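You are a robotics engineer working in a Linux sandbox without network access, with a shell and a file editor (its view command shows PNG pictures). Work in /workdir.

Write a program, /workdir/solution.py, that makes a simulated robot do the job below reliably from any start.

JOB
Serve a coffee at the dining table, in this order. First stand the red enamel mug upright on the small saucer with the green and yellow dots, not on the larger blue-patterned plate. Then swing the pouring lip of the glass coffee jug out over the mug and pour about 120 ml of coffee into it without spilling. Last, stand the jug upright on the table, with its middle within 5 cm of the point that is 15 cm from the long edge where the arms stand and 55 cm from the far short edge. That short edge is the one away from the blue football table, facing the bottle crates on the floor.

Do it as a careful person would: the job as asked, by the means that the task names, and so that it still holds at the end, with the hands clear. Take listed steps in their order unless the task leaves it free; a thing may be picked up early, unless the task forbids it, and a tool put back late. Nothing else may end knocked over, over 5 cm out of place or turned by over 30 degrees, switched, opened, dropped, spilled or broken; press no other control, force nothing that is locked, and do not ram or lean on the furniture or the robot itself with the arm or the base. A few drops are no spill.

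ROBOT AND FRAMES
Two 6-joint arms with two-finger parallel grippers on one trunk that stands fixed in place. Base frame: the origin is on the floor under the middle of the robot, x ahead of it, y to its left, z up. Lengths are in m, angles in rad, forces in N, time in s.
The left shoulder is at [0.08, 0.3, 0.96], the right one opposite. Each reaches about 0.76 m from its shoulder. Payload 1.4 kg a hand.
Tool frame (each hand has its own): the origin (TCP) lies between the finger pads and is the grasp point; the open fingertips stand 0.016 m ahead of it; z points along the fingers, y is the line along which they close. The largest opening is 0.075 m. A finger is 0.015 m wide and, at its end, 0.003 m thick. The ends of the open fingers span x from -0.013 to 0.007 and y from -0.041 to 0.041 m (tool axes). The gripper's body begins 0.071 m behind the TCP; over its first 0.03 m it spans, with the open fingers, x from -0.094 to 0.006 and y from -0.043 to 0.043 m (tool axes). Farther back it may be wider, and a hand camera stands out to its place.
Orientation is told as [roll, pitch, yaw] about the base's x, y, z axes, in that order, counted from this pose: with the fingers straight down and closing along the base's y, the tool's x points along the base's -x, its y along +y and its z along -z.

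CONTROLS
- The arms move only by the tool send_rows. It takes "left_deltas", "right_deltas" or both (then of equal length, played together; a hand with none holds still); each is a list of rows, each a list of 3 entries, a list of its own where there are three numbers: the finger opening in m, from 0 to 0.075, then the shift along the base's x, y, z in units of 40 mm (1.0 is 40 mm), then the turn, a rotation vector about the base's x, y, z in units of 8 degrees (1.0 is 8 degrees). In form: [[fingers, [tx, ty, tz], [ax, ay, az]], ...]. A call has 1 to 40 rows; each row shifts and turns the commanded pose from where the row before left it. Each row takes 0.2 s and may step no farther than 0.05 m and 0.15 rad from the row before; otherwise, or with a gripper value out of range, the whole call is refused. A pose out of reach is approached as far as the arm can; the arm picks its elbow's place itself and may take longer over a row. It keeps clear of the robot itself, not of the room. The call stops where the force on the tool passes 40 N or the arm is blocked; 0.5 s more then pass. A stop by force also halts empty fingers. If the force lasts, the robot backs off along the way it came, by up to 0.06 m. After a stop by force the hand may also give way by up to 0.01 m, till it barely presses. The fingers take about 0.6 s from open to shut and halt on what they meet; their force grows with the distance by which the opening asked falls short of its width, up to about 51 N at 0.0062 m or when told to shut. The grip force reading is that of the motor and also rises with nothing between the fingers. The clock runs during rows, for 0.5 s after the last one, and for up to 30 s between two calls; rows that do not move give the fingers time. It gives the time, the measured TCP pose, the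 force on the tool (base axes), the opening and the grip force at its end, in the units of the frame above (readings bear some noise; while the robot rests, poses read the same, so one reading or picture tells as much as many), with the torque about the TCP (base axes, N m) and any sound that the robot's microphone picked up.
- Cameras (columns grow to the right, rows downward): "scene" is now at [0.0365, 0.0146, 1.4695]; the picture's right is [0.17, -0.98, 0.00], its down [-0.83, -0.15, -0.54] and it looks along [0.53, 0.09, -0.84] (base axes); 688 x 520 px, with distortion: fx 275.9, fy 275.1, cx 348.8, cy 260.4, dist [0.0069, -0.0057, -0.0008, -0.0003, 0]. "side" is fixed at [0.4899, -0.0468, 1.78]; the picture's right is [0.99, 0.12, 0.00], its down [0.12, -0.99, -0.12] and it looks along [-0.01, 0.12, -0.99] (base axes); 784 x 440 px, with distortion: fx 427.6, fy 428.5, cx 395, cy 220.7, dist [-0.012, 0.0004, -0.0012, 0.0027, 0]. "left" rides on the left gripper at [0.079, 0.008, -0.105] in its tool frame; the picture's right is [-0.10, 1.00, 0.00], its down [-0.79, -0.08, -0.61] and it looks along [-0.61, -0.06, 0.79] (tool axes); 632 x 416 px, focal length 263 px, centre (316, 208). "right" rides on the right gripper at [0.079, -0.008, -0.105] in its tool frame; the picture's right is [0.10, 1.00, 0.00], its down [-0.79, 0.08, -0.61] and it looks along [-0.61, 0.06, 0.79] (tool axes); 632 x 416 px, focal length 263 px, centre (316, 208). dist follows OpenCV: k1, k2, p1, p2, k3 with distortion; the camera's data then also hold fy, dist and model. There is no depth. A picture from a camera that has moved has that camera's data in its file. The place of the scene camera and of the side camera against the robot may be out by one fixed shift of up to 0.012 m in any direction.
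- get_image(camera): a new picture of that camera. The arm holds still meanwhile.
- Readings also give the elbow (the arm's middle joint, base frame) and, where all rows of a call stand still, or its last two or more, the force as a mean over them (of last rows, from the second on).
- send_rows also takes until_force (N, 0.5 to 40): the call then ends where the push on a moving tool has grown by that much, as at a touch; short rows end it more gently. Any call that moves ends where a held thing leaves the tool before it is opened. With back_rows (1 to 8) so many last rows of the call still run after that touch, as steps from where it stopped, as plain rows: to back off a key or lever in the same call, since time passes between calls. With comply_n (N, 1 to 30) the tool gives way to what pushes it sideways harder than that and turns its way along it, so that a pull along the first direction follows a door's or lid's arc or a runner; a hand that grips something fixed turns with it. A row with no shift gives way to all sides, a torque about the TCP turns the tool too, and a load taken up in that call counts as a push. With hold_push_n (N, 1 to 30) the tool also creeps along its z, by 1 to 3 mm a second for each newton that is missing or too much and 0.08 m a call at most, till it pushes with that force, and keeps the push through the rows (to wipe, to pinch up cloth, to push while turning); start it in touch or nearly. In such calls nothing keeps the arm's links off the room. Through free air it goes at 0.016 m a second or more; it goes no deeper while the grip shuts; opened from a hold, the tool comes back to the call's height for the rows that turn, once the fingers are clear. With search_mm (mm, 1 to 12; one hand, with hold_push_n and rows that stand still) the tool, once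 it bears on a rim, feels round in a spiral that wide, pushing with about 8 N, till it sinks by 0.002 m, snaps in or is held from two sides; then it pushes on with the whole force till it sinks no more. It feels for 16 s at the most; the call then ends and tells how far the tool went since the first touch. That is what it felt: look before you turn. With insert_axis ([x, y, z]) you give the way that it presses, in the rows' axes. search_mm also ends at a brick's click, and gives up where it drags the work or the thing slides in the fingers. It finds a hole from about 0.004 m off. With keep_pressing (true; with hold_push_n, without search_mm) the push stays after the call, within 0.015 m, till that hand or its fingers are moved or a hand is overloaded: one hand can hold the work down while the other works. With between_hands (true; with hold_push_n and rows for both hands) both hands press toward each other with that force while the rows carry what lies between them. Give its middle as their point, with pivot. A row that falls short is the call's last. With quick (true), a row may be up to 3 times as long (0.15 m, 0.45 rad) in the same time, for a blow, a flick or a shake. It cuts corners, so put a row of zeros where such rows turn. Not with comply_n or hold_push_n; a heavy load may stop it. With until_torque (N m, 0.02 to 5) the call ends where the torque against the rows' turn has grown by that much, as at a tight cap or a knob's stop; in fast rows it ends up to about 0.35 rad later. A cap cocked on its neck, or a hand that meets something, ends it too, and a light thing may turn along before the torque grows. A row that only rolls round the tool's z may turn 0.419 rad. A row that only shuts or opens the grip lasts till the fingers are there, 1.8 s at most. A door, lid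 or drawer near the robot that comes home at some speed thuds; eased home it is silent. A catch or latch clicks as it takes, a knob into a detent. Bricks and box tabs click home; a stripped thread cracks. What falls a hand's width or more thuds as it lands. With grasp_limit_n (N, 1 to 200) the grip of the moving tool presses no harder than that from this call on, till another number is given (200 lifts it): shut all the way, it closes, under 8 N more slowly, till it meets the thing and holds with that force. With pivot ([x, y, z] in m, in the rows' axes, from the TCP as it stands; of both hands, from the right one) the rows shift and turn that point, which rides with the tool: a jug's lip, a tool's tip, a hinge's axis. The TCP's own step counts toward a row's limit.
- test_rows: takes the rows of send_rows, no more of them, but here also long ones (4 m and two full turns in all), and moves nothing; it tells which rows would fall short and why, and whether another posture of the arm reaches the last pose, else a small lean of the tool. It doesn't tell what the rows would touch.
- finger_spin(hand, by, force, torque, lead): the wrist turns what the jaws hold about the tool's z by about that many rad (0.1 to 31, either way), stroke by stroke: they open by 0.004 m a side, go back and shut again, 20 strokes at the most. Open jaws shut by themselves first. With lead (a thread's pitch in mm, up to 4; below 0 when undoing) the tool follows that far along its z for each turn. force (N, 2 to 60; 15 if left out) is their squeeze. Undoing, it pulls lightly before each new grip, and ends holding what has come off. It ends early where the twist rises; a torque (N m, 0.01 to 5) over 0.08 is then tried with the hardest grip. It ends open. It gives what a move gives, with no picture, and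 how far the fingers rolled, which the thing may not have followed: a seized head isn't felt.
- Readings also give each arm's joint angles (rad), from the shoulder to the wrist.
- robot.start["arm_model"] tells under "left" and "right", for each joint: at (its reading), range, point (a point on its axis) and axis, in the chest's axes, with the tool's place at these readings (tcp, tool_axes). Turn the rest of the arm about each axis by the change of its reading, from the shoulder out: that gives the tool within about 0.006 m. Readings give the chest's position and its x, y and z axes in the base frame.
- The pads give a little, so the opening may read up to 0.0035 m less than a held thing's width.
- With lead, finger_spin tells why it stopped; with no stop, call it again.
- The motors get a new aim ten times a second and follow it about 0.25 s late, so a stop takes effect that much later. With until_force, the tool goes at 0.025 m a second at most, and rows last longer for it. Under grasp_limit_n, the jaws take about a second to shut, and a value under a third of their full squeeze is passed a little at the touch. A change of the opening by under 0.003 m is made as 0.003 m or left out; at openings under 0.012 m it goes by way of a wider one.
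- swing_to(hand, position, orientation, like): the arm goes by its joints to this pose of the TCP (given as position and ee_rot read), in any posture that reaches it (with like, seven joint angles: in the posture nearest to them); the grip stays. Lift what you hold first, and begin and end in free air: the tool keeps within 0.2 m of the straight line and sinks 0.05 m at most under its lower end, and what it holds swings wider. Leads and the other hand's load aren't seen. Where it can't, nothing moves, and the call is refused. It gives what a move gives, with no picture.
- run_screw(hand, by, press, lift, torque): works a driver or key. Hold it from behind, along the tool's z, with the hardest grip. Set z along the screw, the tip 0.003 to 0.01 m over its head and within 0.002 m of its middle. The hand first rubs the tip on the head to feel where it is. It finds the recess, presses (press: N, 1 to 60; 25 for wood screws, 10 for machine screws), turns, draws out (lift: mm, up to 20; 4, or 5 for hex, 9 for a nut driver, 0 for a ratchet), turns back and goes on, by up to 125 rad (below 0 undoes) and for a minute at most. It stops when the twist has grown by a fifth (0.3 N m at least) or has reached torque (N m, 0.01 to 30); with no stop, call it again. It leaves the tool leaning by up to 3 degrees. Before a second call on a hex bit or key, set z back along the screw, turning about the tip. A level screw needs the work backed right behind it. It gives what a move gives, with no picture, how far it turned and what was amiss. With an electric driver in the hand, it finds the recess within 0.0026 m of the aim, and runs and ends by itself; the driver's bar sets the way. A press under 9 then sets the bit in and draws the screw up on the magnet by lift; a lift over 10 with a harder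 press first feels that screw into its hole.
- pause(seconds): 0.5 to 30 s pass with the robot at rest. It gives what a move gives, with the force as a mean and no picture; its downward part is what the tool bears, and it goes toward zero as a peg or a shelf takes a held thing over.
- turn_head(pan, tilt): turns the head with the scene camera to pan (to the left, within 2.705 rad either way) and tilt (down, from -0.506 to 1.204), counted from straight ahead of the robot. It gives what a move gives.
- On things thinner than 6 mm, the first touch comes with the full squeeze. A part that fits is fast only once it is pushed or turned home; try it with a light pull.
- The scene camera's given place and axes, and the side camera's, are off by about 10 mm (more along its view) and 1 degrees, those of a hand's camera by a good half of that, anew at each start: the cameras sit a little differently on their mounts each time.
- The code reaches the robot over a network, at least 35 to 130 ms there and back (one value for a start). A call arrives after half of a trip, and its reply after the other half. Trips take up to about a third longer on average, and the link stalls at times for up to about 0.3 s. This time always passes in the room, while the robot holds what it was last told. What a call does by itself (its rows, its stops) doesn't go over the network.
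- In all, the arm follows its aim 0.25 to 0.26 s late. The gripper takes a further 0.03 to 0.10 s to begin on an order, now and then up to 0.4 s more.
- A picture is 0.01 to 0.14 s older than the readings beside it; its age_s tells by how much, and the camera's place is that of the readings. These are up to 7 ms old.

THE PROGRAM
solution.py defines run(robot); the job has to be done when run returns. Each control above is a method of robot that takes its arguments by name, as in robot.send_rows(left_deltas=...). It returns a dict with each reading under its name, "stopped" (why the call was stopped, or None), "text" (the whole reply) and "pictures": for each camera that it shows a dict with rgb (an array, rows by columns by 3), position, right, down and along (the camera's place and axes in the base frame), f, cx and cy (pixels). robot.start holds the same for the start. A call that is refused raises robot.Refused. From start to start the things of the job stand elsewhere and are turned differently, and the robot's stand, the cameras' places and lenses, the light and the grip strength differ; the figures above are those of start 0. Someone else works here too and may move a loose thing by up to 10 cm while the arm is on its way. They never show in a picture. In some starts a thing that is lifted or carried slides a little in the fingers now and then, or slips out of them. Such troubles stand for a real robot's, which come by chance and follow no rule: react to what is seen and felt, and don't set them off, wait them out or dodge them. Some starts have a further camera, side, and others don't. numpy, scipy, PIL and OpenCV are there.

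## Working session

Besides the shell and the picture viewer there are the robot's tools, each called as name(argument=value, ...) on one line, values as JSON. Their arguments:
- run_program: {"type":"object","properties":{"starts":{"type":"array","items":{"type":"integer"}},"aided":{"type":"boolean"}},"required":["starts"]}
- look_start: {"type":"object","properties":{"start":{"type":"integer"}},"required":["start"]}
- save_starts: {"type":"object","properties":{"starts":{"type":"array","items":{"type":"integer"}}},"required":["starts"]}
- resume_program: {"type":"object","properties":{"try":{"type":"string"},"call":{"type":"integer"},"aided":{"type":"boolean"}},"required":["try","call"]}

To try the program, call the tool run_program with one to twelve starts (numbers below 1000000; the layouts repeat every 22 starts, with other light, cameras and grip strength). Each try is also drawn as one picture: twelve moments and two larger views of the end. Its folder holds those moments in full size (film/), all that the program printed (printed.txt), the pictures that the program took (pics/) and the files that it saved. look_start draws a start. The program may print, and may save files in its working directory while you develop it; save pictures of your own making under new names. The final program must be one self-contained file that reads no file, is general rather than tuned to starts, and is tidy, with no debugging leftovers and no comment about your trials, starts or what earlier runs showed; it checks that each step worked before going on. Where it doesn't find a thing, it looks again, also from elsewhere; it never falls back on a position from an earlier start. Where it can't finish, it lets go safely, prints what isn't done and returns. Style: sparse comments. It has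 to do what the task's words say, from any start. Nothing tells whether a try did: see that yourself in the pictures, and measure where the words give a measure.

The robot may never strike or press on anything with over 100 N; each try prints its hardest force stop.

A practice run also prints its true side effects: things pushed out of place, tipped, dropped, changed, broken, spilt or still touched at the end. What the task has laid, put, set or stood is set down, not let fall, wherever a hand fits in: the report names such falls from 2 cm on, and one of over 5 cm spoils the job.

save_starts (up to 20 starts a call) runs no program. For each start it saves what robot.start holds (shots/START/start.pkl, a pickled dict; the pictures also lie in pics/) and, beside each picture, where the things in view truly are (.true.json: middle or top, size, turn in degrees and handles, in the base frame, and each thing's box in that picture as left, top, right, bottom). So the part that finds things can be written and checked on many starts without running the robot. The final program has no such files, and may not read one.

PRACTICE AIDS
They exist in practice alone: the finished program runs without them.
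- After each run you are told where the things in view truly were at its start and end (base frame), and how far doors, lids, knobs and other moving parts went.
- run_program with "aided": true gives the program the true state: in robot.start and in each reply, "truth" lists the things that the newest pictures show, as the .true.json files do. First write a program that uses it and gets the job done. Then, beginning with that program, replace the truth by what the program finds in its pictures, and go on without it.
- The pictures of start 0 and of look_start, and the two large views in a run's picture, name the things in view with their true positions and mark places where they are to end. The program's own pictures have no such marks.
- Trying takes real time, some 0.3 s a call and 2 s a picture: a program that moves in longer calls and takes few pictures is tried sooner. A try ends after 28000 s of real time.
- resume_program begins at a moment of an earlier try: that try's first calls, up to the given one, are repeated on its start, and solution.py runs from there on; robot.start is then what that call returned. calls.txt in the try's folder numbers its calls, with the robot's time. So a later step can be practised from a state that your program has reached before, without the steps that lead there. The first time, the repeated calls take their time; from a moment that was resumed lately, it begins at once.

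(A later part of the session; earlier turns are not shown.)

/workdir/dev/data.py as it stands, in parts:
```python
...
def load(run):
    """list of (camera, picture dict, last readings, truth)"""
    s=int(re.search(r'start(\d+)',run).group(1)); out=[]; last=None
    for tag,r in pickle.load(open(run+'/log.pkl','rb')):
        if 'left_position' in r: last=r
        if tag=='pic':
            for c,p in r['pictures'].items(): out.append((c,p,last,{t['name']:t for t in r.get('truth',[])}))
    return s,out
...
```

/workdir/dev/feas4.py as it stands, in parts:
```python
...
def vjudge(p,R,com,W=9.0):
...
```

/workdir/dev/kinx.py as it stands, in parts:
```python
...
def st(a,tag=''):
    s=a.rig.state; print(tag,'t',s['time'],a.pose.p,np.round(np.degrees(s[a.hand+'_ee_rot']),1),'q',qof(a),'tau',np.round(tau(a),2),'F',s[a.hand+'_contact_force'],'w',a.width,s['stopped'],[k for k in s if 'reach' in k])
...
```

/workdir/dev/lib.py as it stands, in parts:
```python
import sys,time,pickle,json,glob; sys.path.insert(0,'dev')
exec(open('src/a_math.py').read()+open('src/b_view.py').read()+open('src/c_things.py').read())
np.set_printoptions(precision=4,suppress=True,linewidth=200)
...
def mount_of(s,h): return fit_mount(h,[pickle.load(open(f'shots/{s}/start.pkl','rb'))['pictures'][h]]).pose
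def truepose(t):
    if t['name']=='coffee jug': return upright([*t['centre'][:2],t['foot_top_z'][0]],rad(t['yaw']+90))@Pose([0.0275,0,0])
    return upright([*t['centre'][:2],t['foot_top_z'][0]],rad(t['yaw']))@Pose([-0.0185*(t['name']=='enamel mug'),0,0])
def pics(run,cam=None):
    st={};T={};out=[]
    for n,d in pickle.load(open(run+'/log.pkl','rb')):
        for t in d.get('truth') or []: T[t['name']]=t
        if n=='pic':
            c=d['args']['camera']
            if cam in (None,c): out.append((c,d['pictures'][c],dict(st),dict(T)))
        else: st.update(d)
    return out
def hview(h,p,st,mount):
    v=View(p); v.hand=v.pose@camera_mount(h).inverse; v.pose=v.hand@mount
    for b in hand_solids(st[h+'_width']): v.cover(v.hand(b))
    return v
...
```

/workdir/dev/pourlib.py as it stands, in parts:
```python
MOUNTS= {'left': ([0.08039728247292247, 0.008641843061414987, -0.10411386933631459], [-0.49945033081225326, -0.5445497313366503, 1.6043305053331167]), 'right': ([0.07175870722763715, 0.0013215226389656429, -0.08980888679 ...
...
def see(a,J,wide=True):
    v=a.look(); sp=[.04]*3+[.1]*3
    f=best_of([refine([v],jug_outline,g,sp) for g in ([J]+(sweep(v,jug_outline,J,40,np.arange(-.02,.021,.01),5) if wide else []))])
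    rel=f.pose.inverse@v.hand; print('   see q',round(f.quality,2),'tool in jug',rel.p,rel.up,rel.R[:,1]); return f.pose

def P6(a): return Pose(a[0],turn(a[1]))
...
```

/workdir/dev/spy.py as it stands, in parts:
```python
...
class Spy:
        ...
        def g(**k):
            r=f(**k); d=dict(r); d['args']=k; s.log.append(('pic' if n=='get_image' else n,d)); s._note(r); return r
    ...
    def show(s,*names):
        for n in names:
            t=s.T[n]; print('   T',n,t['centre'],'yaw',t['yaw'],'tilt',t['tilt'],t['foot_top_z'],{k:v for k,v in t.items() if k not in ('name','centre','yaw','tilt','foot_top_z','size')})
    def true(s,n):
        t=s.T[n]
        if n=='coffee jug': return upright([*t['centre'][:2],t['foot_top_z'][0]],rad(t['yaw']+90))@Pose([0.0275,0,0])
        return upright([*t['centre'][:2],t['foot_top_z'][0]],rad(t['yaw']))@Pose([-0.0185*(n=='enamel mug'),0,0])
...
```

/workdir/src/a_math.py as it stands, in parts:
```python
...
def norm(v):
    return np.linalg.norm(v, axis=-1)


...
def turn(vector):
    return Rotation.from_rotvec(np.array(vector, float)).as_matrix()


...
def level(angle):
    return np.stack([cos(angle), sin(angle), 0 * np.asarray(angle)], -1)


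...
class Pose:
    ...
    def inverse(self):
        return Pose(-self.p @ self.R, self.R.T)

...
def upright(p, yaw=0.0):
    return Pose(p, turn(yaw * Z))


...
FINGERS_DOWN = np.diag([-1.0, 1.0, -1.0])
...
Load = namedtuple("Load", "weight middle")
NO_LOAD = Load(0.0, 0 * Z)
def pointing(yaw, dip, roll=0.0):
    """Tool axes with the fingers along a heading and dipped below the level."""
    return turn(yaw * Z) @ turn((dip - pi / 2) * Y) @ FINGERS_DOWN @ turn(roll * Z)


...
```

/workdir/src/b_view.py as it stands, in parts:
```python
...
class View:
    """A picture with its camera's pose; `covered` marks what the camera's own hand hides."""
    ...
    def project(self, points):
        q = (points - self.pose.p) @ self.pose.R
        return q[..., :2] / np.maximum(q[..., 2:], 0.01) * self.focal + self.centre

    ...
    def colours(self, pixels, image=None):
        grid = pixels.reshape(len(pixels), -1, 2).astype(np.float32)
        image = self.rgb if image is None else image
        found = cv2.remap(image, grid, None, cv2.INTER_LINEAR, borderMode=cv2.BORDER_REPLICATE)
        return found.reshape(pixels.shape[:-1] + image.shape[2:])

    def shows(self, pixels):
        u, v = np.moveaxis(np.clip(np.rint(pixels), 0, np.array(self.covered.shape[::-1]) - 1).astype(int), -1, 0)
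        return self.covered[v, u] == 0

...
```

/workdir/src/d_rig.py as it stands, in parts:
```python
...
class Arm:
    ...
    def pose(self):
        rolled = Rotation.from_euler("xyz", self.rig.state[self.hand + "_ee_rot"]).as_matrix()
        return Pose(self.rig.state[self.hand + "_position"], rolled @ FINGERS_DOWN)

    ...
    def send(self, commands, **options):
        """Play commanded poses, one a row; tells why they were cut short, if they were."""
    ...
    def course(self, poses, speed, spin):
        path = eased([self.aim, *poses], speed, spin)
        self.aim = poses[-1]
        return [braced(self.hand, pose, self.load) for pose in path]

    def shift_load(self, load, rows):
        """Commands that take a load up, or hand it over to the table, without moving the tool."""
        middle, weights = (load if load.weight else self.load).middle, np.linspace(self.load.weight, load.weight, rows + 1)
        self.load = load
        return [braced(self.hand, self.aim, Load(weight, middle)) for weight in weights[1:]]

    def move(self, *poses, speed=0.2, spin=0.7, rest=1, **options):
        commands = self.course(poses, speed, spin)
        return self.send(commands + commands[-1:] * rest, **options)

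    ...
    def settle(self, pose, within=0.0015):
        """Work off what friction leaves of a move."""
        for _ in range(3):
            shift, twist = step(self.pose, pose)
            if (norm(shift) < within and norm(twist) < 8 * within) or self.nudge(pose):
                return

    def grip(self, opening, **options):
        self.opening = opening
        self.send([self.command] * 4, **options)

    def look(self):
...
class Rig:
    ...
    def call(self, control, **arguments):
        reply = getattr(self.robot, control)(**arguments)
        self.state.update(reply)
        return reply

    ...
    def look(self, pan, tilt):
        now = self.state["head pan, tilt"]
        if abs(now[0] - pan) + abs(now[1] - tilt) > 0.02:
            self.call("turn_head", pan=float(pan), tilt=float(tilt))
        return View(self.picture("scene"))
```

View /workdir/v/a.png

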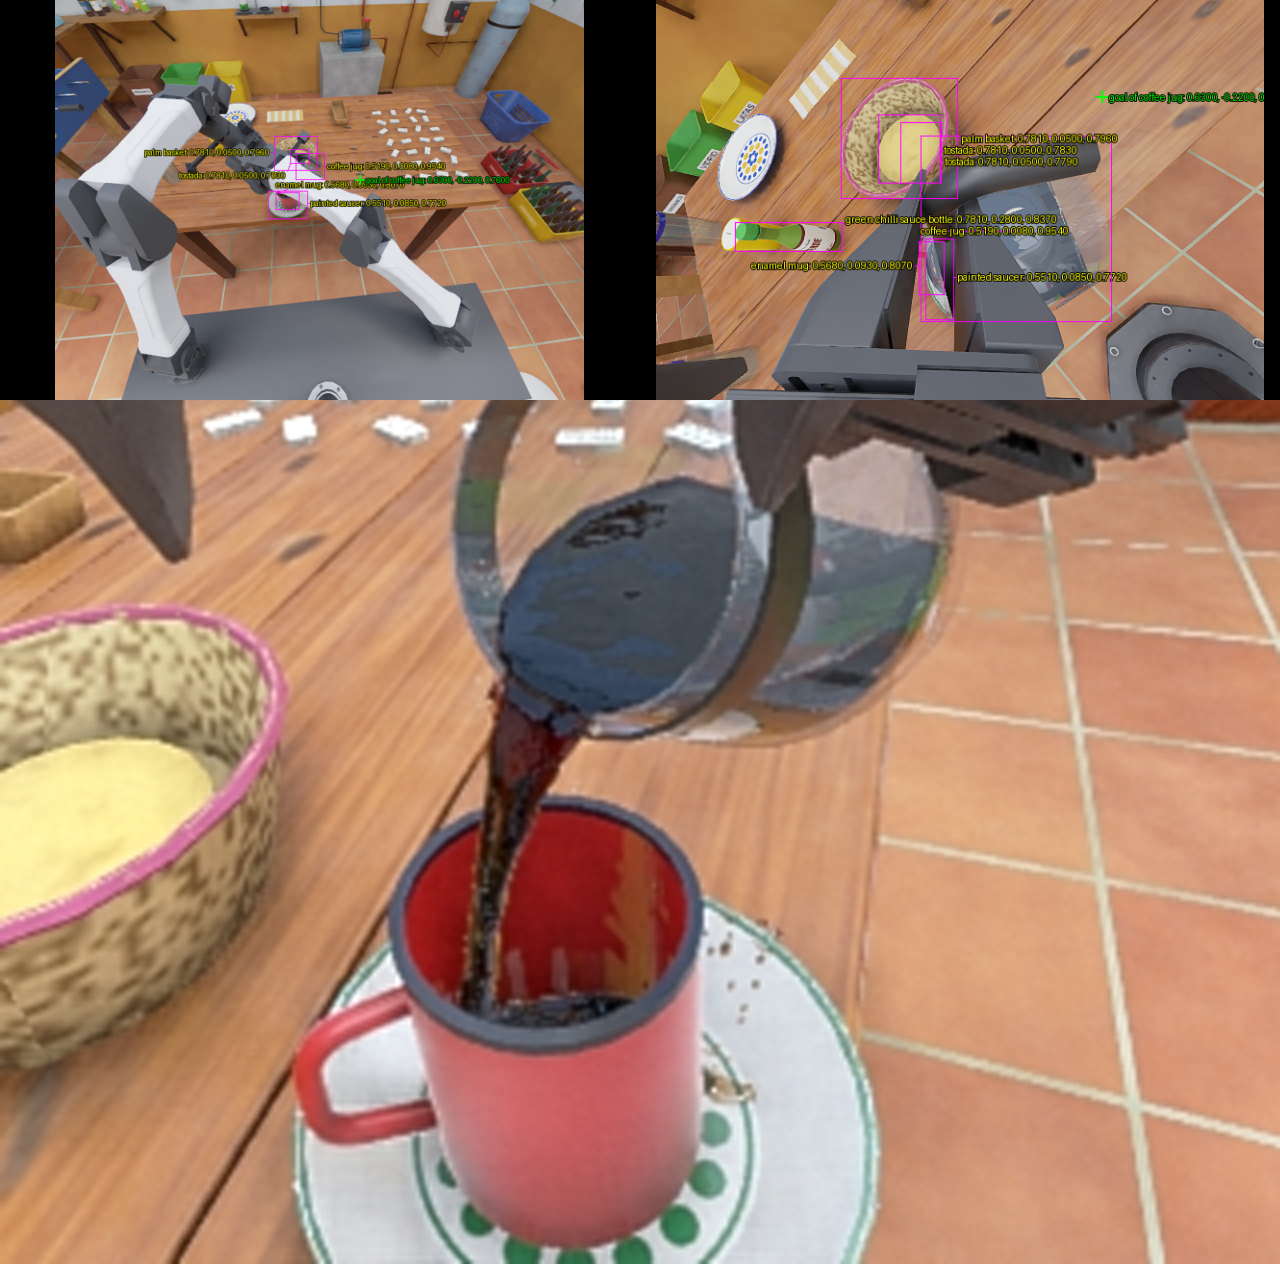

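```bash
cd /workdir; python3 - <<'E'
s=open('src/a_math.py').read()
s=s.replace("return Rotation.from_rotvec(np.array(vector, float)).as_matrix()","return cv2.Rodrigues(np.array(vector, float))[0]")
open('src/a_math.py','w').write(s)
E
cat dev/feas4.py | head -40 | cut -c1-240; cat > /tmp/t.py <<'E'
exec(open('dev/lib.py').read())
LAY=json.load(open('dev/layouts.json'))
for k,l in sorted(LAY.items(),key=lambda kv:kv[1]['painted saucer']['centre'][1]):
    T=l['dining table']; g=upright(T['top'],rad(T['yaw']))([-0.23,-0.13,0]); J=truepose(dict(l['coffee jug'],name='coffee jug')); M=truepose(dict(l['enamel mug'],name='enamel mug'))
    print('%2s'%k,'table',T['top'][:2],T['yaw'],'S',l['painted saucer']['centre'][:2],'M',M.p[:2].round(2),round(np.degrees(M.yaw)),'J',J.p[:2].round(2),round(np.degrees(J.yaw)),'goal',g[:2].round(2))
E
python3 /tmp/t.py
```

```text
import json
exec(open('src/a_math.py').read())
np.set_printoptions(precision=3,suppress=True,linewidth=220)
LAY=json.load(open('dev/layouts.json'))
K=np.array([80,80,80,13,13,13.])
def vjudge(p,R,com,W=9.0):
    wrist=p-R@[0.044,0,0.1663]-[0.06,-0.3,0.96]; z=R[...,2]; x=R[...,0]; y=R[...,1]
    swing=np.arctan2(wrist[...,1],wrist[...,0]); out,across=level(swing),level(swing+pi/2); dot=lambda a,b:(a*b).sum(-1)
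    pitch=np.arctan2(dot(z,out),z[...,2])%(2*pi); bend=-np.arcsin(np.clip(dot(z,across),-1,1))
    hinge=cos(pitch)[...,None]*out-sin(pitch)[...,None]*Z; roll=np.arctan2(-dot(y,hinge),dot(x,hinge))
    r,h=dot(wrist,out)-.02-.074*sin(pitch),wrist[...,2]-.074*cos(pitch); span=np.hypot(r,h); u,f=.264,.2522
    elbow=np.arccos(np.clip((span**2-u*u-f*f)/(2*u*f),-1,1)); lift=np.arctan2(r,h)-np.arctan2(f*sin(elbow),u+f*cos(elbow))
    q=np.stack([swing,lift,elbow+.24,pitch-lift-elbow-.24,bend+pi/2,roll],-1)
    S=np.array([0.06,-0.3,0.96])+0.02*out; E=S+u*(sin(lift)[...,None]*out+cos(lift)[...,None]*Z); Wp=S+r[...,None]*out+h[...,None]*Z; B=wrist+[0.06,-0.3,0.96]
    dev=0; dq=[0*swing]
    for k,(pt,ax) in zip(K[1:],((S,across),(E,across),(Wp,across),(B,hinge),(B,z))):
        d=W*np.cross(ax,com-pt)[...,2]/k; dev=dev+d[...,None]*np.cross(ax,p-pt); dq.append(d)
    qc=q+np.stack(dq,-1)
    s=np.minimum(np.minimum(np.minimum(q,qc)-JOINT_LOW,JOINT_HIGH-np.maximum(q,qc)).min(-1),10*(u+f-span))
    return s,norm(dev),q
def gripC(dip,psi): return Pose([-0.102,0,0.045],pointing(-pi/2+psi,dip))
def gripA(dip,psi,s=1): return Pose([-0.072,0,0.0945],turn(dip*X)@pointing(-pi/2,0,s*pi/2)@turn(s*psi*Y))
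AZ=rad(np.arange(-60,250,5.)); TH=rad([40,52,66])
RJ=np.array([[turn(a*Z)@turn(t*Y) for t in TH] for a in AZ])
SS=np.array([l['painted saucer']['centre'] for l in LAY.values()]); SS[:,2]=0.891
def table(G):
    lip=SS[:,None,None]-0.02*level(AZ)[None,:,None]; Jp=lip-RJ@[0.046,0,0.105]
    p=Jp+RJ@G.p; R=np.broadcast_to(RJ@G.R,p.shape+(3,)); com=Jp+RJ@[0.012,0,0.04]
    s,d,q=vjudge(p,R,com); return s.min(2),d.max(2)
if __name__=='__main__':
    rows=[]
    for name,G in [(f'A{s:+d} {d} {p}',gripA(rad(d),rad(p),s)) for s in (1,-1) for d in range(0,181,15) for p in (-30,-15,0,15,30,45)]+[(f'C {d} {p}',gripC(rad(d),rad(p))) for d in (15,25,35,45,55) for p in range(-30,211,15)]:
        s,d=table(G); c=np.where(s>0.12,d,1); b=c.min(1); rows.append((name,b,np.degrees(AZ[c.argmin(1)]),G))
    rows.sort(key=lambda r:np.sort(r[1])[-2]+np.minimum(r[1],0.12).mean())
    for n,b,a,G in rows[:28]: print(n,np.round(G.up,2),np.round(b*1000).astype(int).clip(0,199),np.percentile(a[b<1],[0,50,100]))
    for fam in ('A+1','A-1','C'):
        print(fam)
        for k in (4,5,9,2,0,19):
            o=sorted([r for r in rows if r[0].startswith(fam)],key=lambda r:r[1][k])[:6]; print('  ',k,[(r[0][3 if fam!='C' else 1:],int(r[1][k]*1000),int(r[2][k])) for r in o])
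19 table [0.8, -0.35] 0.0 S [0.459, -0.161] M [0.59 0.17] -97 J [ 0.57 -0.44] 87 goal [ 0.57 -0.48]
20 table [0.8, -0.2] 0.0 S [0.486, -0.161] M [ 0.5  -0.01] -1 J [ 0.46 -0.47] -97 goal [ 0.57 -0.33]
 2 table [0.85, -0.15] 0.0 S [0.576, -0.089] M [0.53 0.25] -177 J [ 0.69 -0.27] 1 goal [ 0.62 -0.28]
 8 table [0.9, -0.15] 0.0 S [0.563, -0.061] M [0.57 0.22] -11 J [ 0.64 -0.37] -26 goal [ 0.67 -0.28]
 3 table [0.85, -0.15] 0.0 S [0.543, -0.04] M [0.67 0.26] 140 J [ 0.51 -0.29] -61 goal [ 0.62 -0.28]
17 table [0.85, -0.2] 0.0 S [0.527, -0.032] M [0.61 0.17] -132 J [ 0.47 -0.28] -167 goal [ 0.62 -0.33]
16 table [0.9, -0.15] 0.0 S [0.559, -0.03] M [0.56 0.19] 127 J [ 0.59 -0.35] -88 goal [ 0.67 -0.28]
18 table [0.85, -0.2] 0 S [0.532, -0.026] M [0.62 0.25] -7 J [ 0.54 -0.3 ] -9 goal [ 0.62 -0.33]
13 table [0.85, -0.2] 0.0 S [0.53, -0.01] M [0.52 0.32] 127 J [ 0.51 -0.31] 120 goal [ 0.62 -0.33]
15 table [0.9, -0.15] 0.0 S [0.552, 0.021] M [0.54 0.19] 27 J [ 0.64 -0.31] -15 goal [ 0.67 -0.28]
 0 table [0.813, 0.177] 45.0 S [0.509, 0.034] M [0.47 0.28] -42 J [ 0.69 -0.15] 34 goal [ 0.74 -0.08]
 7 table [0.9, -0.15] 0.0 S [0.553, 0.043] M [0.53 0.3 ] -92 J [ 0.64 -0.28] -38 goal [ 0.67 -0.28]
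21 table [0.9, -0.05] 0.0 S [0.546, 0.055] M [0.6 0.3] -71 J [ 0.61 -0.16] 62 goal [ 0.67 -0.18]
12 table [0.85, -0.15] 0.0 S [0.555, 0.06] M [0.59 0.35] -110 J [ 0.72 -0.2 ] -1 goal [ 0.62 -0.28]
14 table [0.9, 0.05] 0.0 S [0.54, 0.077] M [0.65 0.31] -28 J [ 0.7  -0.14] 4 goal [ 0.67 -0.08]
10 table [0.9, -0.15] 0 S [0.544, 0.082] M [0.63 0.29] -29 J [ 0.57 -0.2 ] 164 goal [ 0.67 -0.28]
 1 table [0.9, -0.05] 0.0 S [0.551, 0.085] M [0.53 0.26] 64 J [ 0.56 -0.09] 89 goal [ 0.67 -0.18]
 6 table [0.85, -0.1] 0.0 S [0.525, 0.087] M [0.6 0.3] 22 J [ 0.54 -0.2 ] -124 goal [ 0.62 -0.23]
11 table [0.742, 0.177] 45.0 S [0.426, 0.092] M [0.46 0.28] -18 J [ 0.6  -0.19] -130 goal [ 0.67 -0.08]
 5 table [0.9, -0.05] 0.0 S [0.556, 0.112] M [0.53 0.32] -49 J [ 0.6  -0.15] 145 goal [ 0.67 -0.18]
 9 table [0.9, 0.05] 0.0 S [0.564, 0.112] M [0.56 0.4 ] 51 J [ 0.65 -0.13] 136 goal [ 0.67 -0.08]
 4 table [0.85, 0.0] 0.0 S [0.533, 0.186] M [0.62 0.43] -62 J [ 0.66 -0.1 ] 167 goal [ 0.62 -0.13]
```

```bash
cd /workdir; cat > dev/feas7.py <<'E'
exec(open('dev/feas4.py').read().split("def gripC")[0])
def gripX(dip,psi,x=-0.081,deep=0.005): return Pose([x,0,0.0945],turn(dip*X)@pointing(-pi/2,0,-pi/2)@turn(-psi*Y))@Pose(deep*Z)
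def hh(th): return np.interp(th,[25,40,48,55,65,75],[0.09,0.07,0.061,0.054,0.045,0.04])
AZ=rad(np.arange(-20,160,5.)); THD=np.array([25,45,60,75]); TH=rad(THD)
RJ=np.array([[turn(a*Z)@turn(t*Y) for t in TH] for a in AZ]); R0=np.array([turn(a*Z) for a in AZ])
KS=sorted(LAY,key=lambda k:LAY[k]['painted saucer']['centre'][1])
def pourtab(G,S):
    lip=np.r_[S,0.848]+(hh(THD)+0.015)[None,:,None]*Z+0.01*level(AZ)[:,None]; Jp=lip-RJ@[0.046,0,0.105]
    s,d,q=vjudge(Jp+RJ@G.p,RJ@G.R,Jp+RJ@[0.008,0,0.04],8.3); return s.min(1),d[:,:2].max(1)
def stand(G,P,W=8.3):
    out=[]
    for g,dz,w in ((G,0.01,W),(G@Pose(-0.05*Z),0.01,0),(G,0.05,W)):
        Jp=np.r_[P,0.76]+0*R0[:,0]+dz*Z; out.append(vjudge(Jp+R0@g.p,R0@g.R,Jp+0.04*Z,w))
    return np.min([o[0] for o in out],0),out[2][1]
def win(ok):
    a=np.degrees(AZ[ok]); return f'{a.min():.0f}..{a.max():.0f}' if ok.any() else '-'
if __name__=='__main__':
  for k in ('19','2','3','13','0','7','12','1','11','9','4'):
    l=LAY[k]; S=np.array(l['painted saucer']['centre'][:2]); T=l['dining table']; g=upright(T['top'],rad(T['yaw']))([-0.27,-0.17,0])[:2]
    t=l['coffee jug']; J=np.array(t['centre'][:2])+0.0275*level(rad(t['yaw']+90))[:2]
    for hand,m in (('R',np.array([1,1])),('L',np.array([1,-1]))):
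        if hand=='L' and S[1]<0.05: continue
        row=[]
        for dip,psi in ((0,27),(0,40),(8,27),(8,40),(17,27),(17,40)):
            G=gripX(rad(dip),rad(psi)); s,d=pourtab(G,S*m); ok=s>0.08
            row.append(f'{dip}/{psi}: '+win(ok&(d<.072))+'(%.0f)'%(1000*np.where(ok,d,.999).min())+' p'+win(stand(G,J*m)[0]>.08)+' g'+win(stand(G,g*m)[0]>.08))
        print('%2s'%k,hand,' | '.join(row))
E
python3 dev/feas7.py
```

```text
19 R 0/27: 30..50(32) p95..100 g85..90 | 0/40: 25..50(33) p85..85 g75..75 | 8/27: 35..55(32) p-10..95 g-20..85 | 8/40: 30..60(34) p-20..80 g-20..70 | 17/27: 45..65(37) p-20..85 g-20..75 | 17/40: 40..65(42) p-20..75 g-20..65
 2 R 0/27: 35..45(44) p5..125 g110..115 | 0/40: 35..50(49) p-5..110 g100..100 | 8/27: 45..55(49) p5..115 g5..105 | 8/40: 45..55(60) p-5..105 g-5..95 | 17/27: 55..65(58) p5..105 g-10..95 | 17/40: 55..55(70) p-10..95 g-10..85
 3 R 0/27: 40..55(43) p- g110..115 | 0/40: 40..55(47) p- g100..100 | 8/27: 50..60(47) p10..105 g5..105 | 8/40: 50..60(58) p5..95 g-5..95 | 17/27: 60..70(55) p-5..95 g-10..95 | 17/40: 60..60(67) p-5..85 g-10..85
13 R 0/27: 45..55(43) p- g100..110 | 0/40: 45..60(49) p- g95..95 | 8/27: 55..65(48) p10..100 g0..100 | 8/40: 50..65(54) p0..90 g-10..90 | 17/27: 65..75(57) p-5..95 g-15..90 | 17/40: 60..65(64) p-5..85 g-20..80
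 0 R 0/27: 50..60(44) p20..130 g20..115 | 0/40: 50..65(50) p5..120 g10..110 | 8/27: 60..70(49) p15..125 g20..115 | 8/40: 60..65(61) p5..115 g10..110 | 17/27: 70..80(58) p15..120 g25..115 | 17/40: 70..70(70) p5..110 g10..105
 7 R 0/27: 55..60(52) p10..120 g5..115 | 0/40: 60..60(70) p0..105 g-5..100 | 8/27: 65..65(62) p5..115 g0..110 | 8/40: -(74) p-5..100 g-10..95 | 17/27: 75..75(70) p0..105 g-5..100 | 17/40: -(81) p-10..95 g-15..90
12 R 0/27: 60..60(57) p10..120 g110..115 | 0/40: 60..60(70) p0..115 g100..100 | 8/27: 70..70(68) p10..120 g5..105 | 8/40: -(80) p0..110 g-5..95 | 17/27: -(999) p10..115 g-10..95 | 17/40: -(85) p0..105 g-10..85
12 L 0/27: 40..50(43) p- g- | 0/40: 40..55(50) p- g- | 8/27: 45..60(45) p- g- | 8/40: 45..55(55) p- g90..100 | 17/27: 55..70(53) p- g- | 17/40: 55..60(65) p- g-
 1 R 0/27: -(999) p130..140 g15..125 | 0/40: -(75) p120..125 g5..110 | 8/27: 70..70(67) p25..130 g10..120 | 8/40: -(999) p15..120 g0..105 | 17/27: -(999) p15..125 g5..110 | 17/40: -(999) p10..115 g-5..100
 1 L 0/27: 35..50(41) p45..155 g75..120 | 0/40: 35..50(45) p30..145 g60..115 | 8/27: 45..55(45) p40..150 g75..120 | 8/40: 40..55(50) p30..140 g60..115 | 17/27: 55..65(54) p40..145 g75..115 | 17/40: 50..60(60) p25..135 g60..115
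11 R 0/27: 60..70(41) p20..130 g20..135 | 0/40: 60..75(47) p10..115 g10..120 | 8/27: 70..80(46) p15..120 g15..130 | 8/40: 65..80(52) p5..110 g5..115 | 17/27: 75..90(51) p5..115 g15..120 | 17/40: 75..80(62) p0..105 g5..110
11 L 0/27: 40..60(32) p60..135 g60..120 | 0/40: 35..60(32) p45..125 g45..115 | 8/27: 45..70(32) p60..135 g60..120 | 8/40: 40..70(33) p45..130 g45..115 | 17/27: 55..75(36) p60..135 g60..120 | 17/40: 50..75(42) p45..125 g45..115
 9 R 0/27: -(999) p20..135 g25..135 | 0/40: -(999) p10..120 g15..120 | 8/27: -(999) p20..130 g20..130 | 8/40: -(999) p5..115 g10..120 | 17/27: -(999) p15..120 g15..120 | 17/40: -(999) p5..110 g5..110
 9 L 0/27: 35..45(42) p55..130 g45..135 | 0/40: 30..50(44) p40..120 g35..130 | 8/27: 40..55(44) p50..130 g45..140 | 8/40: 40..55(54) p40..125 g35..130 | 17/27: 50..65(52) p55..130 g45..135 | 17/40: 50..55(64) p40..120 g35..130
 4 R 0/27: -(999) p25..140 g120..130 | 0/40: -(999) p15..125 g110..115 | 8/27: -(999) p20..130 g20..125 | 8/40: -(999) p10..120 g10..110 | 17/27: -(999) p20..125 g10..115 | 17/40: -(999) p5..115 g5..105
 4 L 0/27: 25..40(37) p45..130 g50..145 | 0/40: 20..45(38) p35..125 g40..135 | 8/27: 30..50(37) p45..135 g50..145 | 8/40: 30..50(44) p35..125 g35..135 | 17/27: 40..60(44) p45..130 g50..145 | 17/40: 35..55(50) p35..125 g40..135
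```

```bash
cd /workdir; python3 - <<'E'
open('dev/e12.py','w').write(open('dev/pourlib.py').read()+'''
def main(robot):
    rig=Rig(robot); L,Rt=rig.left,rig.right
    for a in (L,Rt): a.mount=P6(MOUNTS[a.hand])
    L.look(); M,J=[robot.true(n) for n in ('enamel mug','coffee jug')]
    L.move(L.aim+[-0.05,0.15,0.02])
    G=gripX(rad(17),rad(27),-0.081,0.005); g=J@G; Rt.opening=0.036
    Rt.move(Pose([0.46,-0.3,0.92],pointing(0.3,rad(35),-1.0)),g@Pose(-0.05*Z)); J=see(Rt,J)
    Rt.settle(J@G@Pose(-0.02*Z)); J=see(Rt,J)
    Rt.settle(J@G); J=see(Rt,J); Rt.grip(0); J=see(Rt,J); robot.show('coffee jug')
    G=J.inverse@Rt.pose; load=Load(8.3,G.inverse(0.04*Z)); H=upright([0.66,-0.1,J.p[2]],rad(92))@G
    Rt.send(Rt.shift_load(load,4)+Rt.course([Rt.aim+0.03*Z,H+0.03*Z,H],0.06,0.3)+Rt.shift_load(NO_LOAD,4))
    for opt in ({},{'comply_n':30},{'quick':True},{'until_force':40},{'until_torque':5},'swing'):
        Rt.look(); robot.show('coffee jug'); base=Rt.aim
        try:
            c=Rt.shift_load(load,4)+Rt.course([Rt.aim+0.035*Z],0.05,0.3)
            if opt=='swing':
                r=rig.call('swing_to',hand='right',position=c[-1].p.tolist(),orientation=Rotation.from_matrix(c[-1].R@FINGERS_DOWN).as_euler('xyz').tolist()); Rt.command=c[-1]; cut=r['stopped']
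            else: cut=Rt.send(c+c[-1:],**opt)
            print(opt,'->',cut,'gap',round(norm(c[-1].p-Rt.pose.p),3),'rose',round(Rt.pose.p[2]-base.p[2],3),rig.state['right_contact_force'],rig.state['time'])
        except robot.Refused as e: print(opt,e)
        if cut: Rt.load=NO_LOAD; Rt.aim=Rt.pose; Rt.move(base,speed=0.03)
        else: Rt.send(Rt.course([base],0.03,0.3)+Rt.shift_load(NO_LOAD,4))
''')
E
./mk e12
```

```text
(no output)
```

resume_program(try="007_start1", call=17, aided=true)

```text
start 1: the program ran to its end; ended at 74 s after 30 calls; force stops 0; side effects: coffee maker jug is still touched; picture: runs/022_start1/film.png
truly, at the start (base frame, m): enamel mug middle [0.534, 0.272, 0.799], turned 64.0 degrees; painted saucer middle [0.551, 0.085, 0.772], turned -96.0 degrees; coffee jug middle [0.558, -0.121, 0.812], turned -1.0 degrees; dining table top [0.9, -0.05, 0.76], turned 0.0 degrees; four-six domino middle [0.623, -0.425, 0.765], turned 146.0 degrees; blank-one domino middle [0.628, -0.506, 0.765], turned -111.0 degrees; six-six domino middle [0.702, -0.414, 0.765], turned -169.0 degrees; one-three domino middle [0.71, -0.498, 0.765], turned 95.0 degrees; green chilli sauce bottle middle [0.781, 0.28, 0.837], turned -90.0 degrees; one-two domino middle [0.636, -0.586, 0.765], turned 72.0 degrees; blank-two domino middle [0.785, -0.418, 0.765], turned 143.0 degrees; blue-rimmed glass middle [0.725, 0.57, 0.818], turned 10.0 degrees; two-five domino middle [0.713, -0.583, 0.765], turned 116.0 degrees
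truly, at the end (base frame, m): enamel mug middle [0.568, 0.093, 0.807], turned 42.0 degrees; painted saucer middle [0.551, 0.085, 0.772], turned -96.0 degrees; coffee jug middle [0.667, -0.134, 0.813], turned 3.0 degrees; dining table top [0.9, -0.05, 0.76], turned 0.0 degrees; six-six domino middle [0.702, -0.414, 0.765], turned -169.0 degrees; four-six domino middle [0.623, -0.425, 0.765], turned 146.0 degrees; palm basket middle [0.781, 0.05, 0.796], turned 0.0 degrees; tostada middle [0.781, 0.05, 0.783], turned 180.0 degrees; tostada middle [0.781, 0.05, 0.779], turned 0.0 degrees; blank-two domino middle [0.785, -0.418, 0.765], turned 143.0 degrees; tostada middle [0.781, 0.05, 0.775], turned 36.0 degrees; tostada middle [0.781, 0.05, 0.771], turned -144.0 degrees; tostada middle [0.781, 0.05, 0.767], turned 144.0 degrees; three-three domino middle [0.864, -0.417, 0.765], turned 149.0 degrees; one-three domino middle [0.71, -0.498, 0.765], turned 95.0 degrees; blank-one domino middle [0.628, -0.506, 0.765], turned -111.0 degrees
   see q 0.4 tool in jug [-0.101   0.0326  0.1014] [ 0.4188 -0.8379 -0.3502] [-0.0259  0.3744 -0.9269]
   see q 0.55 tool in jug [-0.094   0.0129  0.0946] [ 0.5037 -0.8291 -0.2426] [ 0.0486  0.3076 -0.9503]
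   see q 0.51 tool in jug [-0.0805 -0.0037  0.0921] [ 0.4487 -0.8611 -0.2392] [ 0.0236  0.279  -0.96  ]
   see q 0.52 tool in jug [-0.08   -0.0035  0.093 ] [ 0.4356 -0.8695 -0.233 ] [ 0.0362  0.2755 -0.9606]
   T coffee jug [0.558, -0.121, 0.813] yaw 0.0 tilt 0 [0.76, 0.866] {}
   T coffee jug [0.662, -0.13, 0.815] yaw 3.0 tilt 4 [0.757, 0.873] {}
{} -> None gap 0.087 rose 0.042 [5.2, 0.2, -12.0] 44.2
   T coffee jug [0.662, -0.13, 0.815] yaw 4.0 tilt 4 [0.757, 0.874] {}
{'comply_n': 30} -> stopped in row 10 (right hand): the arm was blocked; the commanded pose is now the measured one gap 0.124 rose 0.007 [0.0, 0.6, -1.6] 50.4
   T coffee jug [0.663, -0.131, 0.813] yaw 5.0 tilt 2 [0.757, 0.87] {}
{'quick': True} -> stopped in row 10 (right hand): the arm was blocked; the commanded pose is now the measured one gap 0.118 rose 0.011 [-0.1, 0.7, -4.1] 54.9
   T coffee jug [0.665, -0.131, 0.813] yaw 5.0 tilt 2 [0.758, 0.869] {}
{'until_force': 40} -> stopped in row 10 (right hand): the arm was blocked; the commanded pose is now the measured one gap 0.127 rose 0.005 [-1.7, -0.8, -4.0] 63.6
   T coffee jug [0.666, -0.135, 0.813] yaw 3.0 tilt 2 [0.757, 0.869] {}
{'until_torque': 5} -> stopped in row 10 (right hand): the arm was blocked; the commanded pose is now the measured one gap 0.121 rose 0.009 [0.2, -0.8, -3.9] 68.0
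   T coffee jug [0.668, -0.133, 0.813] yaw 3.0 tilt 2 [0.758, 0.868] {}
swing -> None gap 0.086 rose 0.045 [0.9, 0.8, -10.1] 70.7
```

```bash
cd /workdir; cat > /tmp/t.py <<'E'
exec(open('dev/lib.py').read())
ims=[]
for s in (2,4,9,11,17,19):
    P=pics(f'runs/006_start{s}','left'); c,p,st,T=P[2]
    v=hview('left',p,st,mount_of(s,'left')); S=truepose(T['painted saucer']); u=v.project(S.p).astype(int)
    im=cv2.getRectSubPix(np.ascontiguousarray(p['rgb'][:,:,::-1]),(200,160),(float(u[0]),float(u[1])))[::-1,::-1]
    ims.append(cv2.resize(np.ascontiguousarray(im),None,fx=2.6,fy=2.6,interpolation=cv2.INTER_CUBIC))
cv2.imwrite('v/a.png',np.vstack([np.hstack(ims[:3]),np.hstack(ims[3:])]))
E
python3 /tmp/t.py
```

```text
Traceback (most recent call last):
  File "/tmp/t.py", line 4, in <module>
    P=pics(f'runs/006_start{s}','left'); c,p,st,T=P[2]
  File "<string>", line 16, in pics
KeyError: 'args'
```

View /workdir/v/a.png

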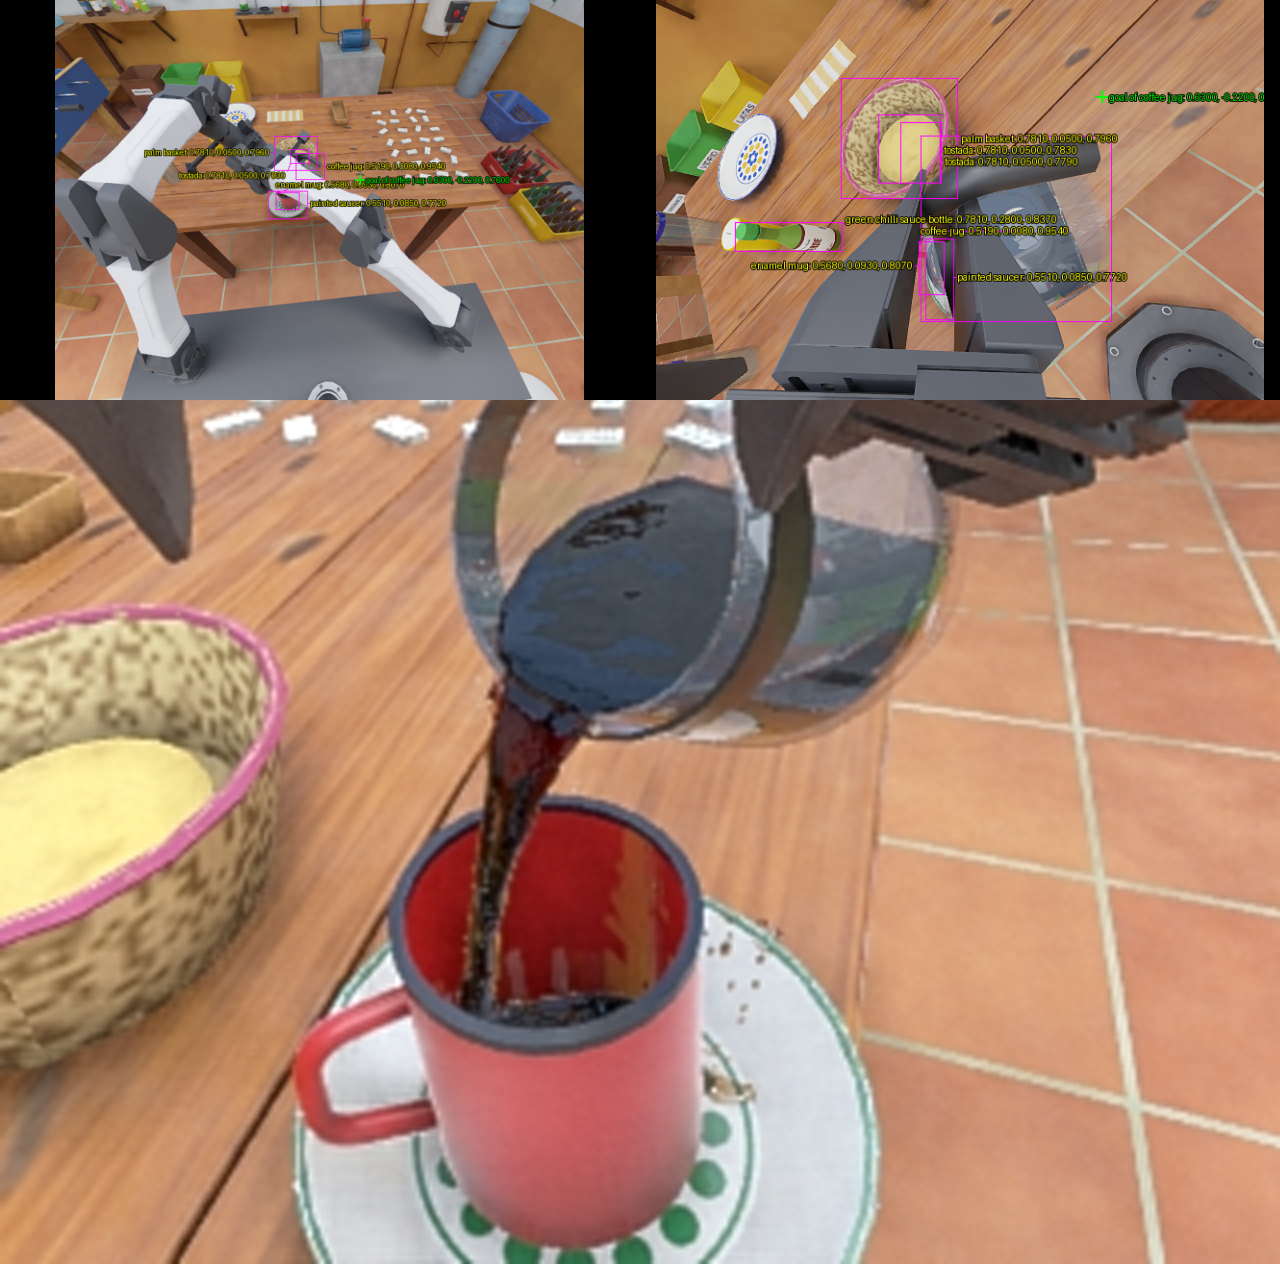

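```bash
cd /workdir; sed -i "s/c=d\['args'\]\['camera'\]/c=d['args']['camera'] if 'args' in d else list(d['pictures'])[0]/" dev/lib.py; python3 /tmp/t.py; python3 - <<'E'
exec(open('dev/lib.py').read())
print([(c,st.get('head pan, tilt')) for c,p,st,T in pics('runs/006_start2')])
E
```

```text
[('scene', [0.0, 0.852]), ('scene', [-0.7, 0.698]), ('scene', [0.698, 0.698]), ('left', [0.698, 0.698]), ('right', [0.698, 0.698]), ('left', [0.698, 0.698]), ('left', [0.698, 0.698]), ('right', [0.698, 0.698]), ('right', [0.698, 0.698])]
```

View /workdir/v/a.png

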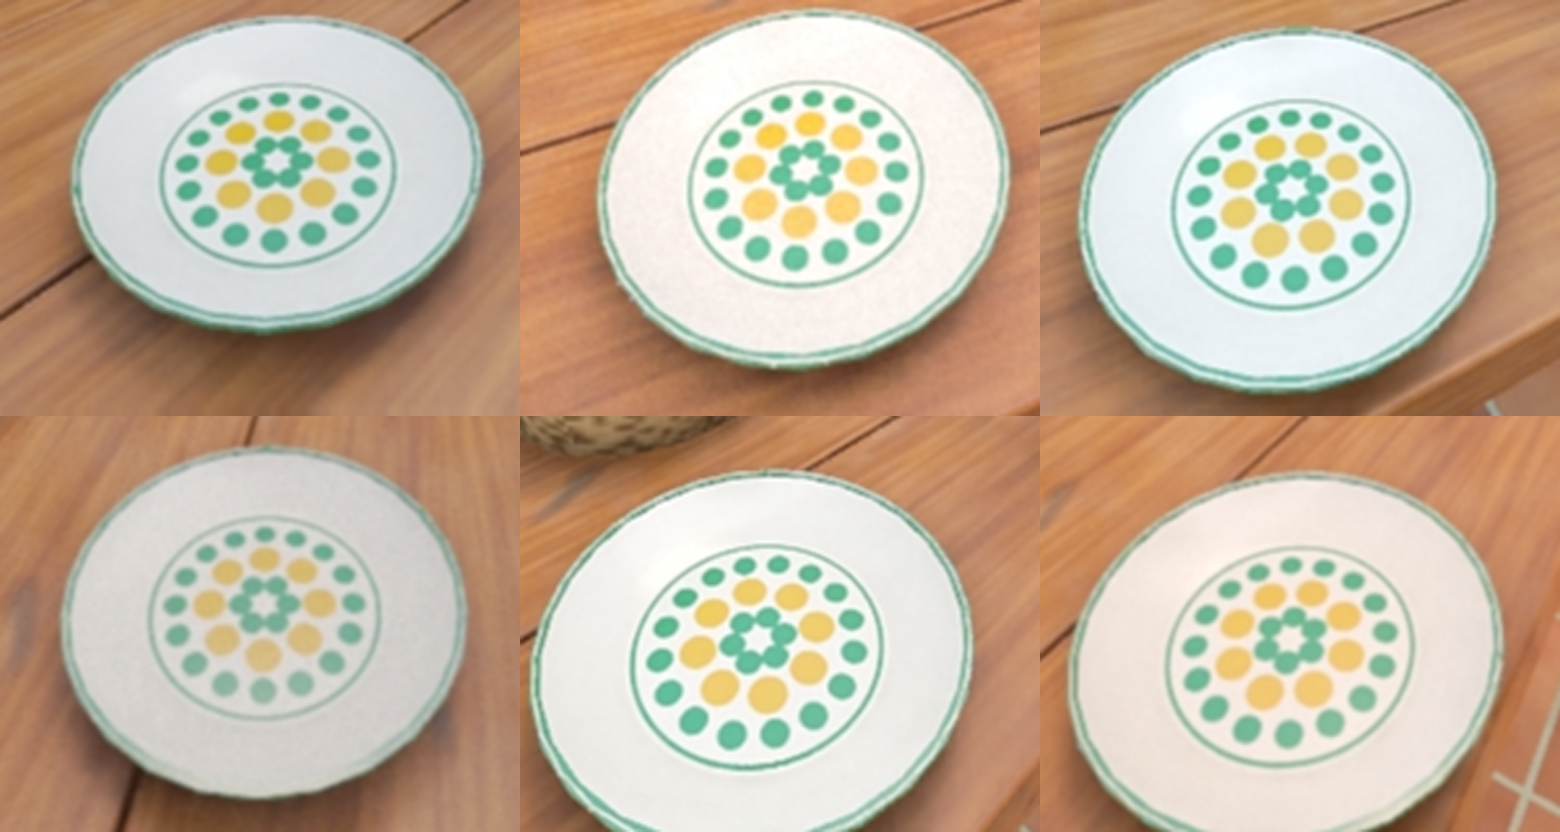

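```bash
cd /workdir; cat > /tmp/t.py <<'E'
exec(open('dev/lib.py').read())
ims=[]
gx,gy=np.mgrid[1.6:0.1:-0.005,1.1:-1.3:-0.005]; pts=np.stack([gx,gy,0*gx+.76],-1)
for r in ('005_start0','006_start4','006_start11','006_start19','006_start9','006_start17'):
    P=pics(f'runs/{r}','scene'); v=View(P[0][1]); px=v.project(pts); im=v.colours(px)*v.shows(px)[...,None]
    im=np.ascontiguousarray(im[:,:,::-1].astype('u1')); t=P[-1][3]['dining table']; T=upright(t['top'],rad(t['yaw']))
    for sx in(-1,1):
        for sy in (-1,1):
            c=T([.42*sx,.72*sy,0]); cv2.circle(im,(int((1.1-c[1])/.005),int((1.6-c[0])/.005)),3,(0,255,0),1)
    ims.append(im)
print(t)
cv2.imwrite('v/a.png',np.vstack([np.hstack(ims[:3]),np.hstack(ims[3:])]))
P=pics('runs/006_start19','scene'); cv2.imwrite('v/b.png',np.hstack([p[1]['rgb'][:,:,::-1] for p in P[:2]]))
E
python3 /tmp/t.py
```

```text
{'name': 'dining table', 'top': [0.85, -0.2, 0.76], 'size': [0.76, 1.36], 'yaw': 0.0}
```

View /workdir/v/a.png

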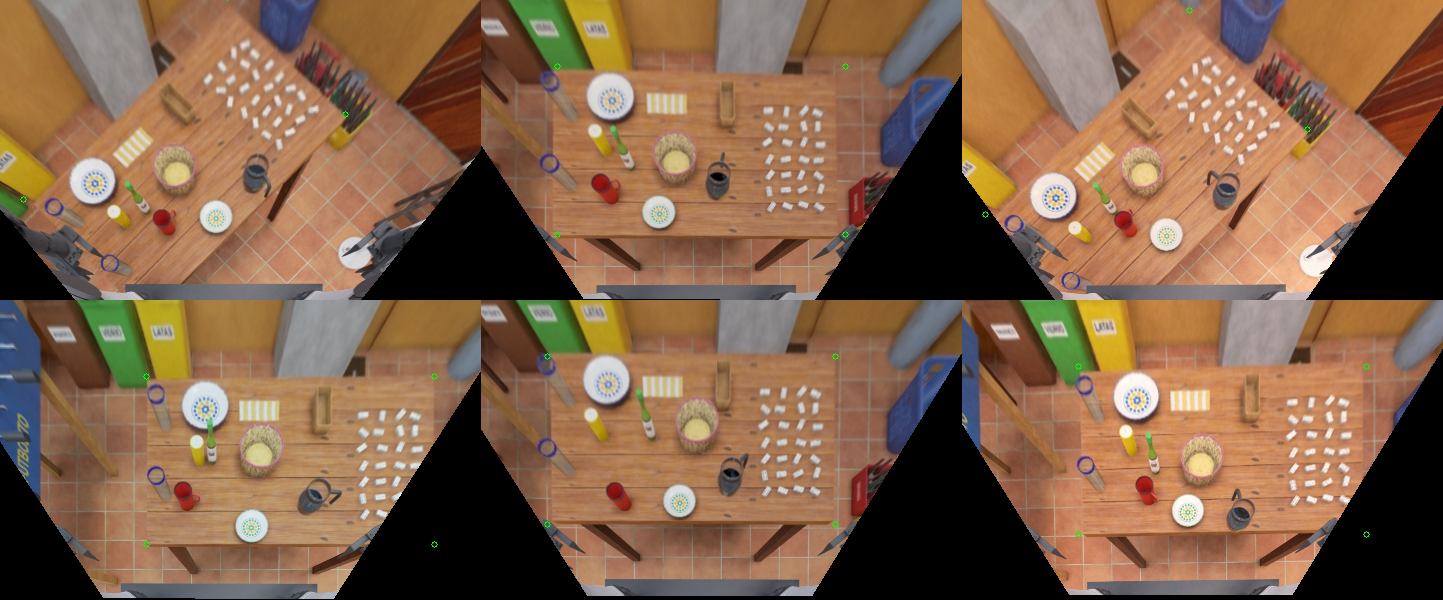

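View /workdir/v/b.png

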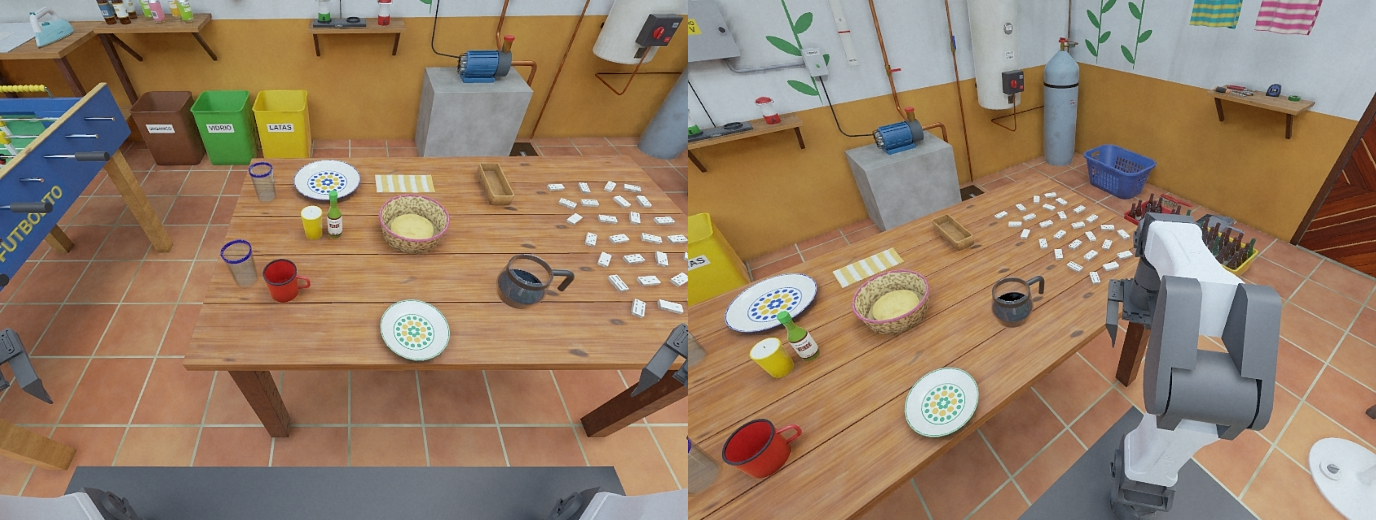

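```bash
cd /workdir; cat > /tmp/t.py <<'E'
exec(open('dev/lib.py').read())
ims=[]
gx,gy=np.mgrid[1.6:0.1:-0.006,1.1:-1.3:-0.006]; pts=np.stack([gx,gy,0*gx+.76],-1)
for r in ('005_start0','006_start4','006_start11','006_start19','006_start9','006_start17','006_start2','006_start20'):
    P=pics(f'runs/{r}','scene'); v=View(P[0][1]); px=v.project(pts); im=np.log(v.colours(px)+8); ok=v.shows(px)
    im=cv2.GaussianBlur(im,(0,0),1.0); im-=np.median(im[(gx>.55)&(gx<1)&(abs(gy+.1)<.4)],0)
    f=im[...,1]-0.55*im[...,0]-0.45*im[...,2]
    ims.append((np.clip(128+f*1500,0,255)*ok).astype('u1'))
cv2.imwrite('v/a.png',np.vstack([np.hstack(ims[:4]),np.hstack(ims[4:])]))
E
python3 /tmp/t.py
```

```text
(no output)
```

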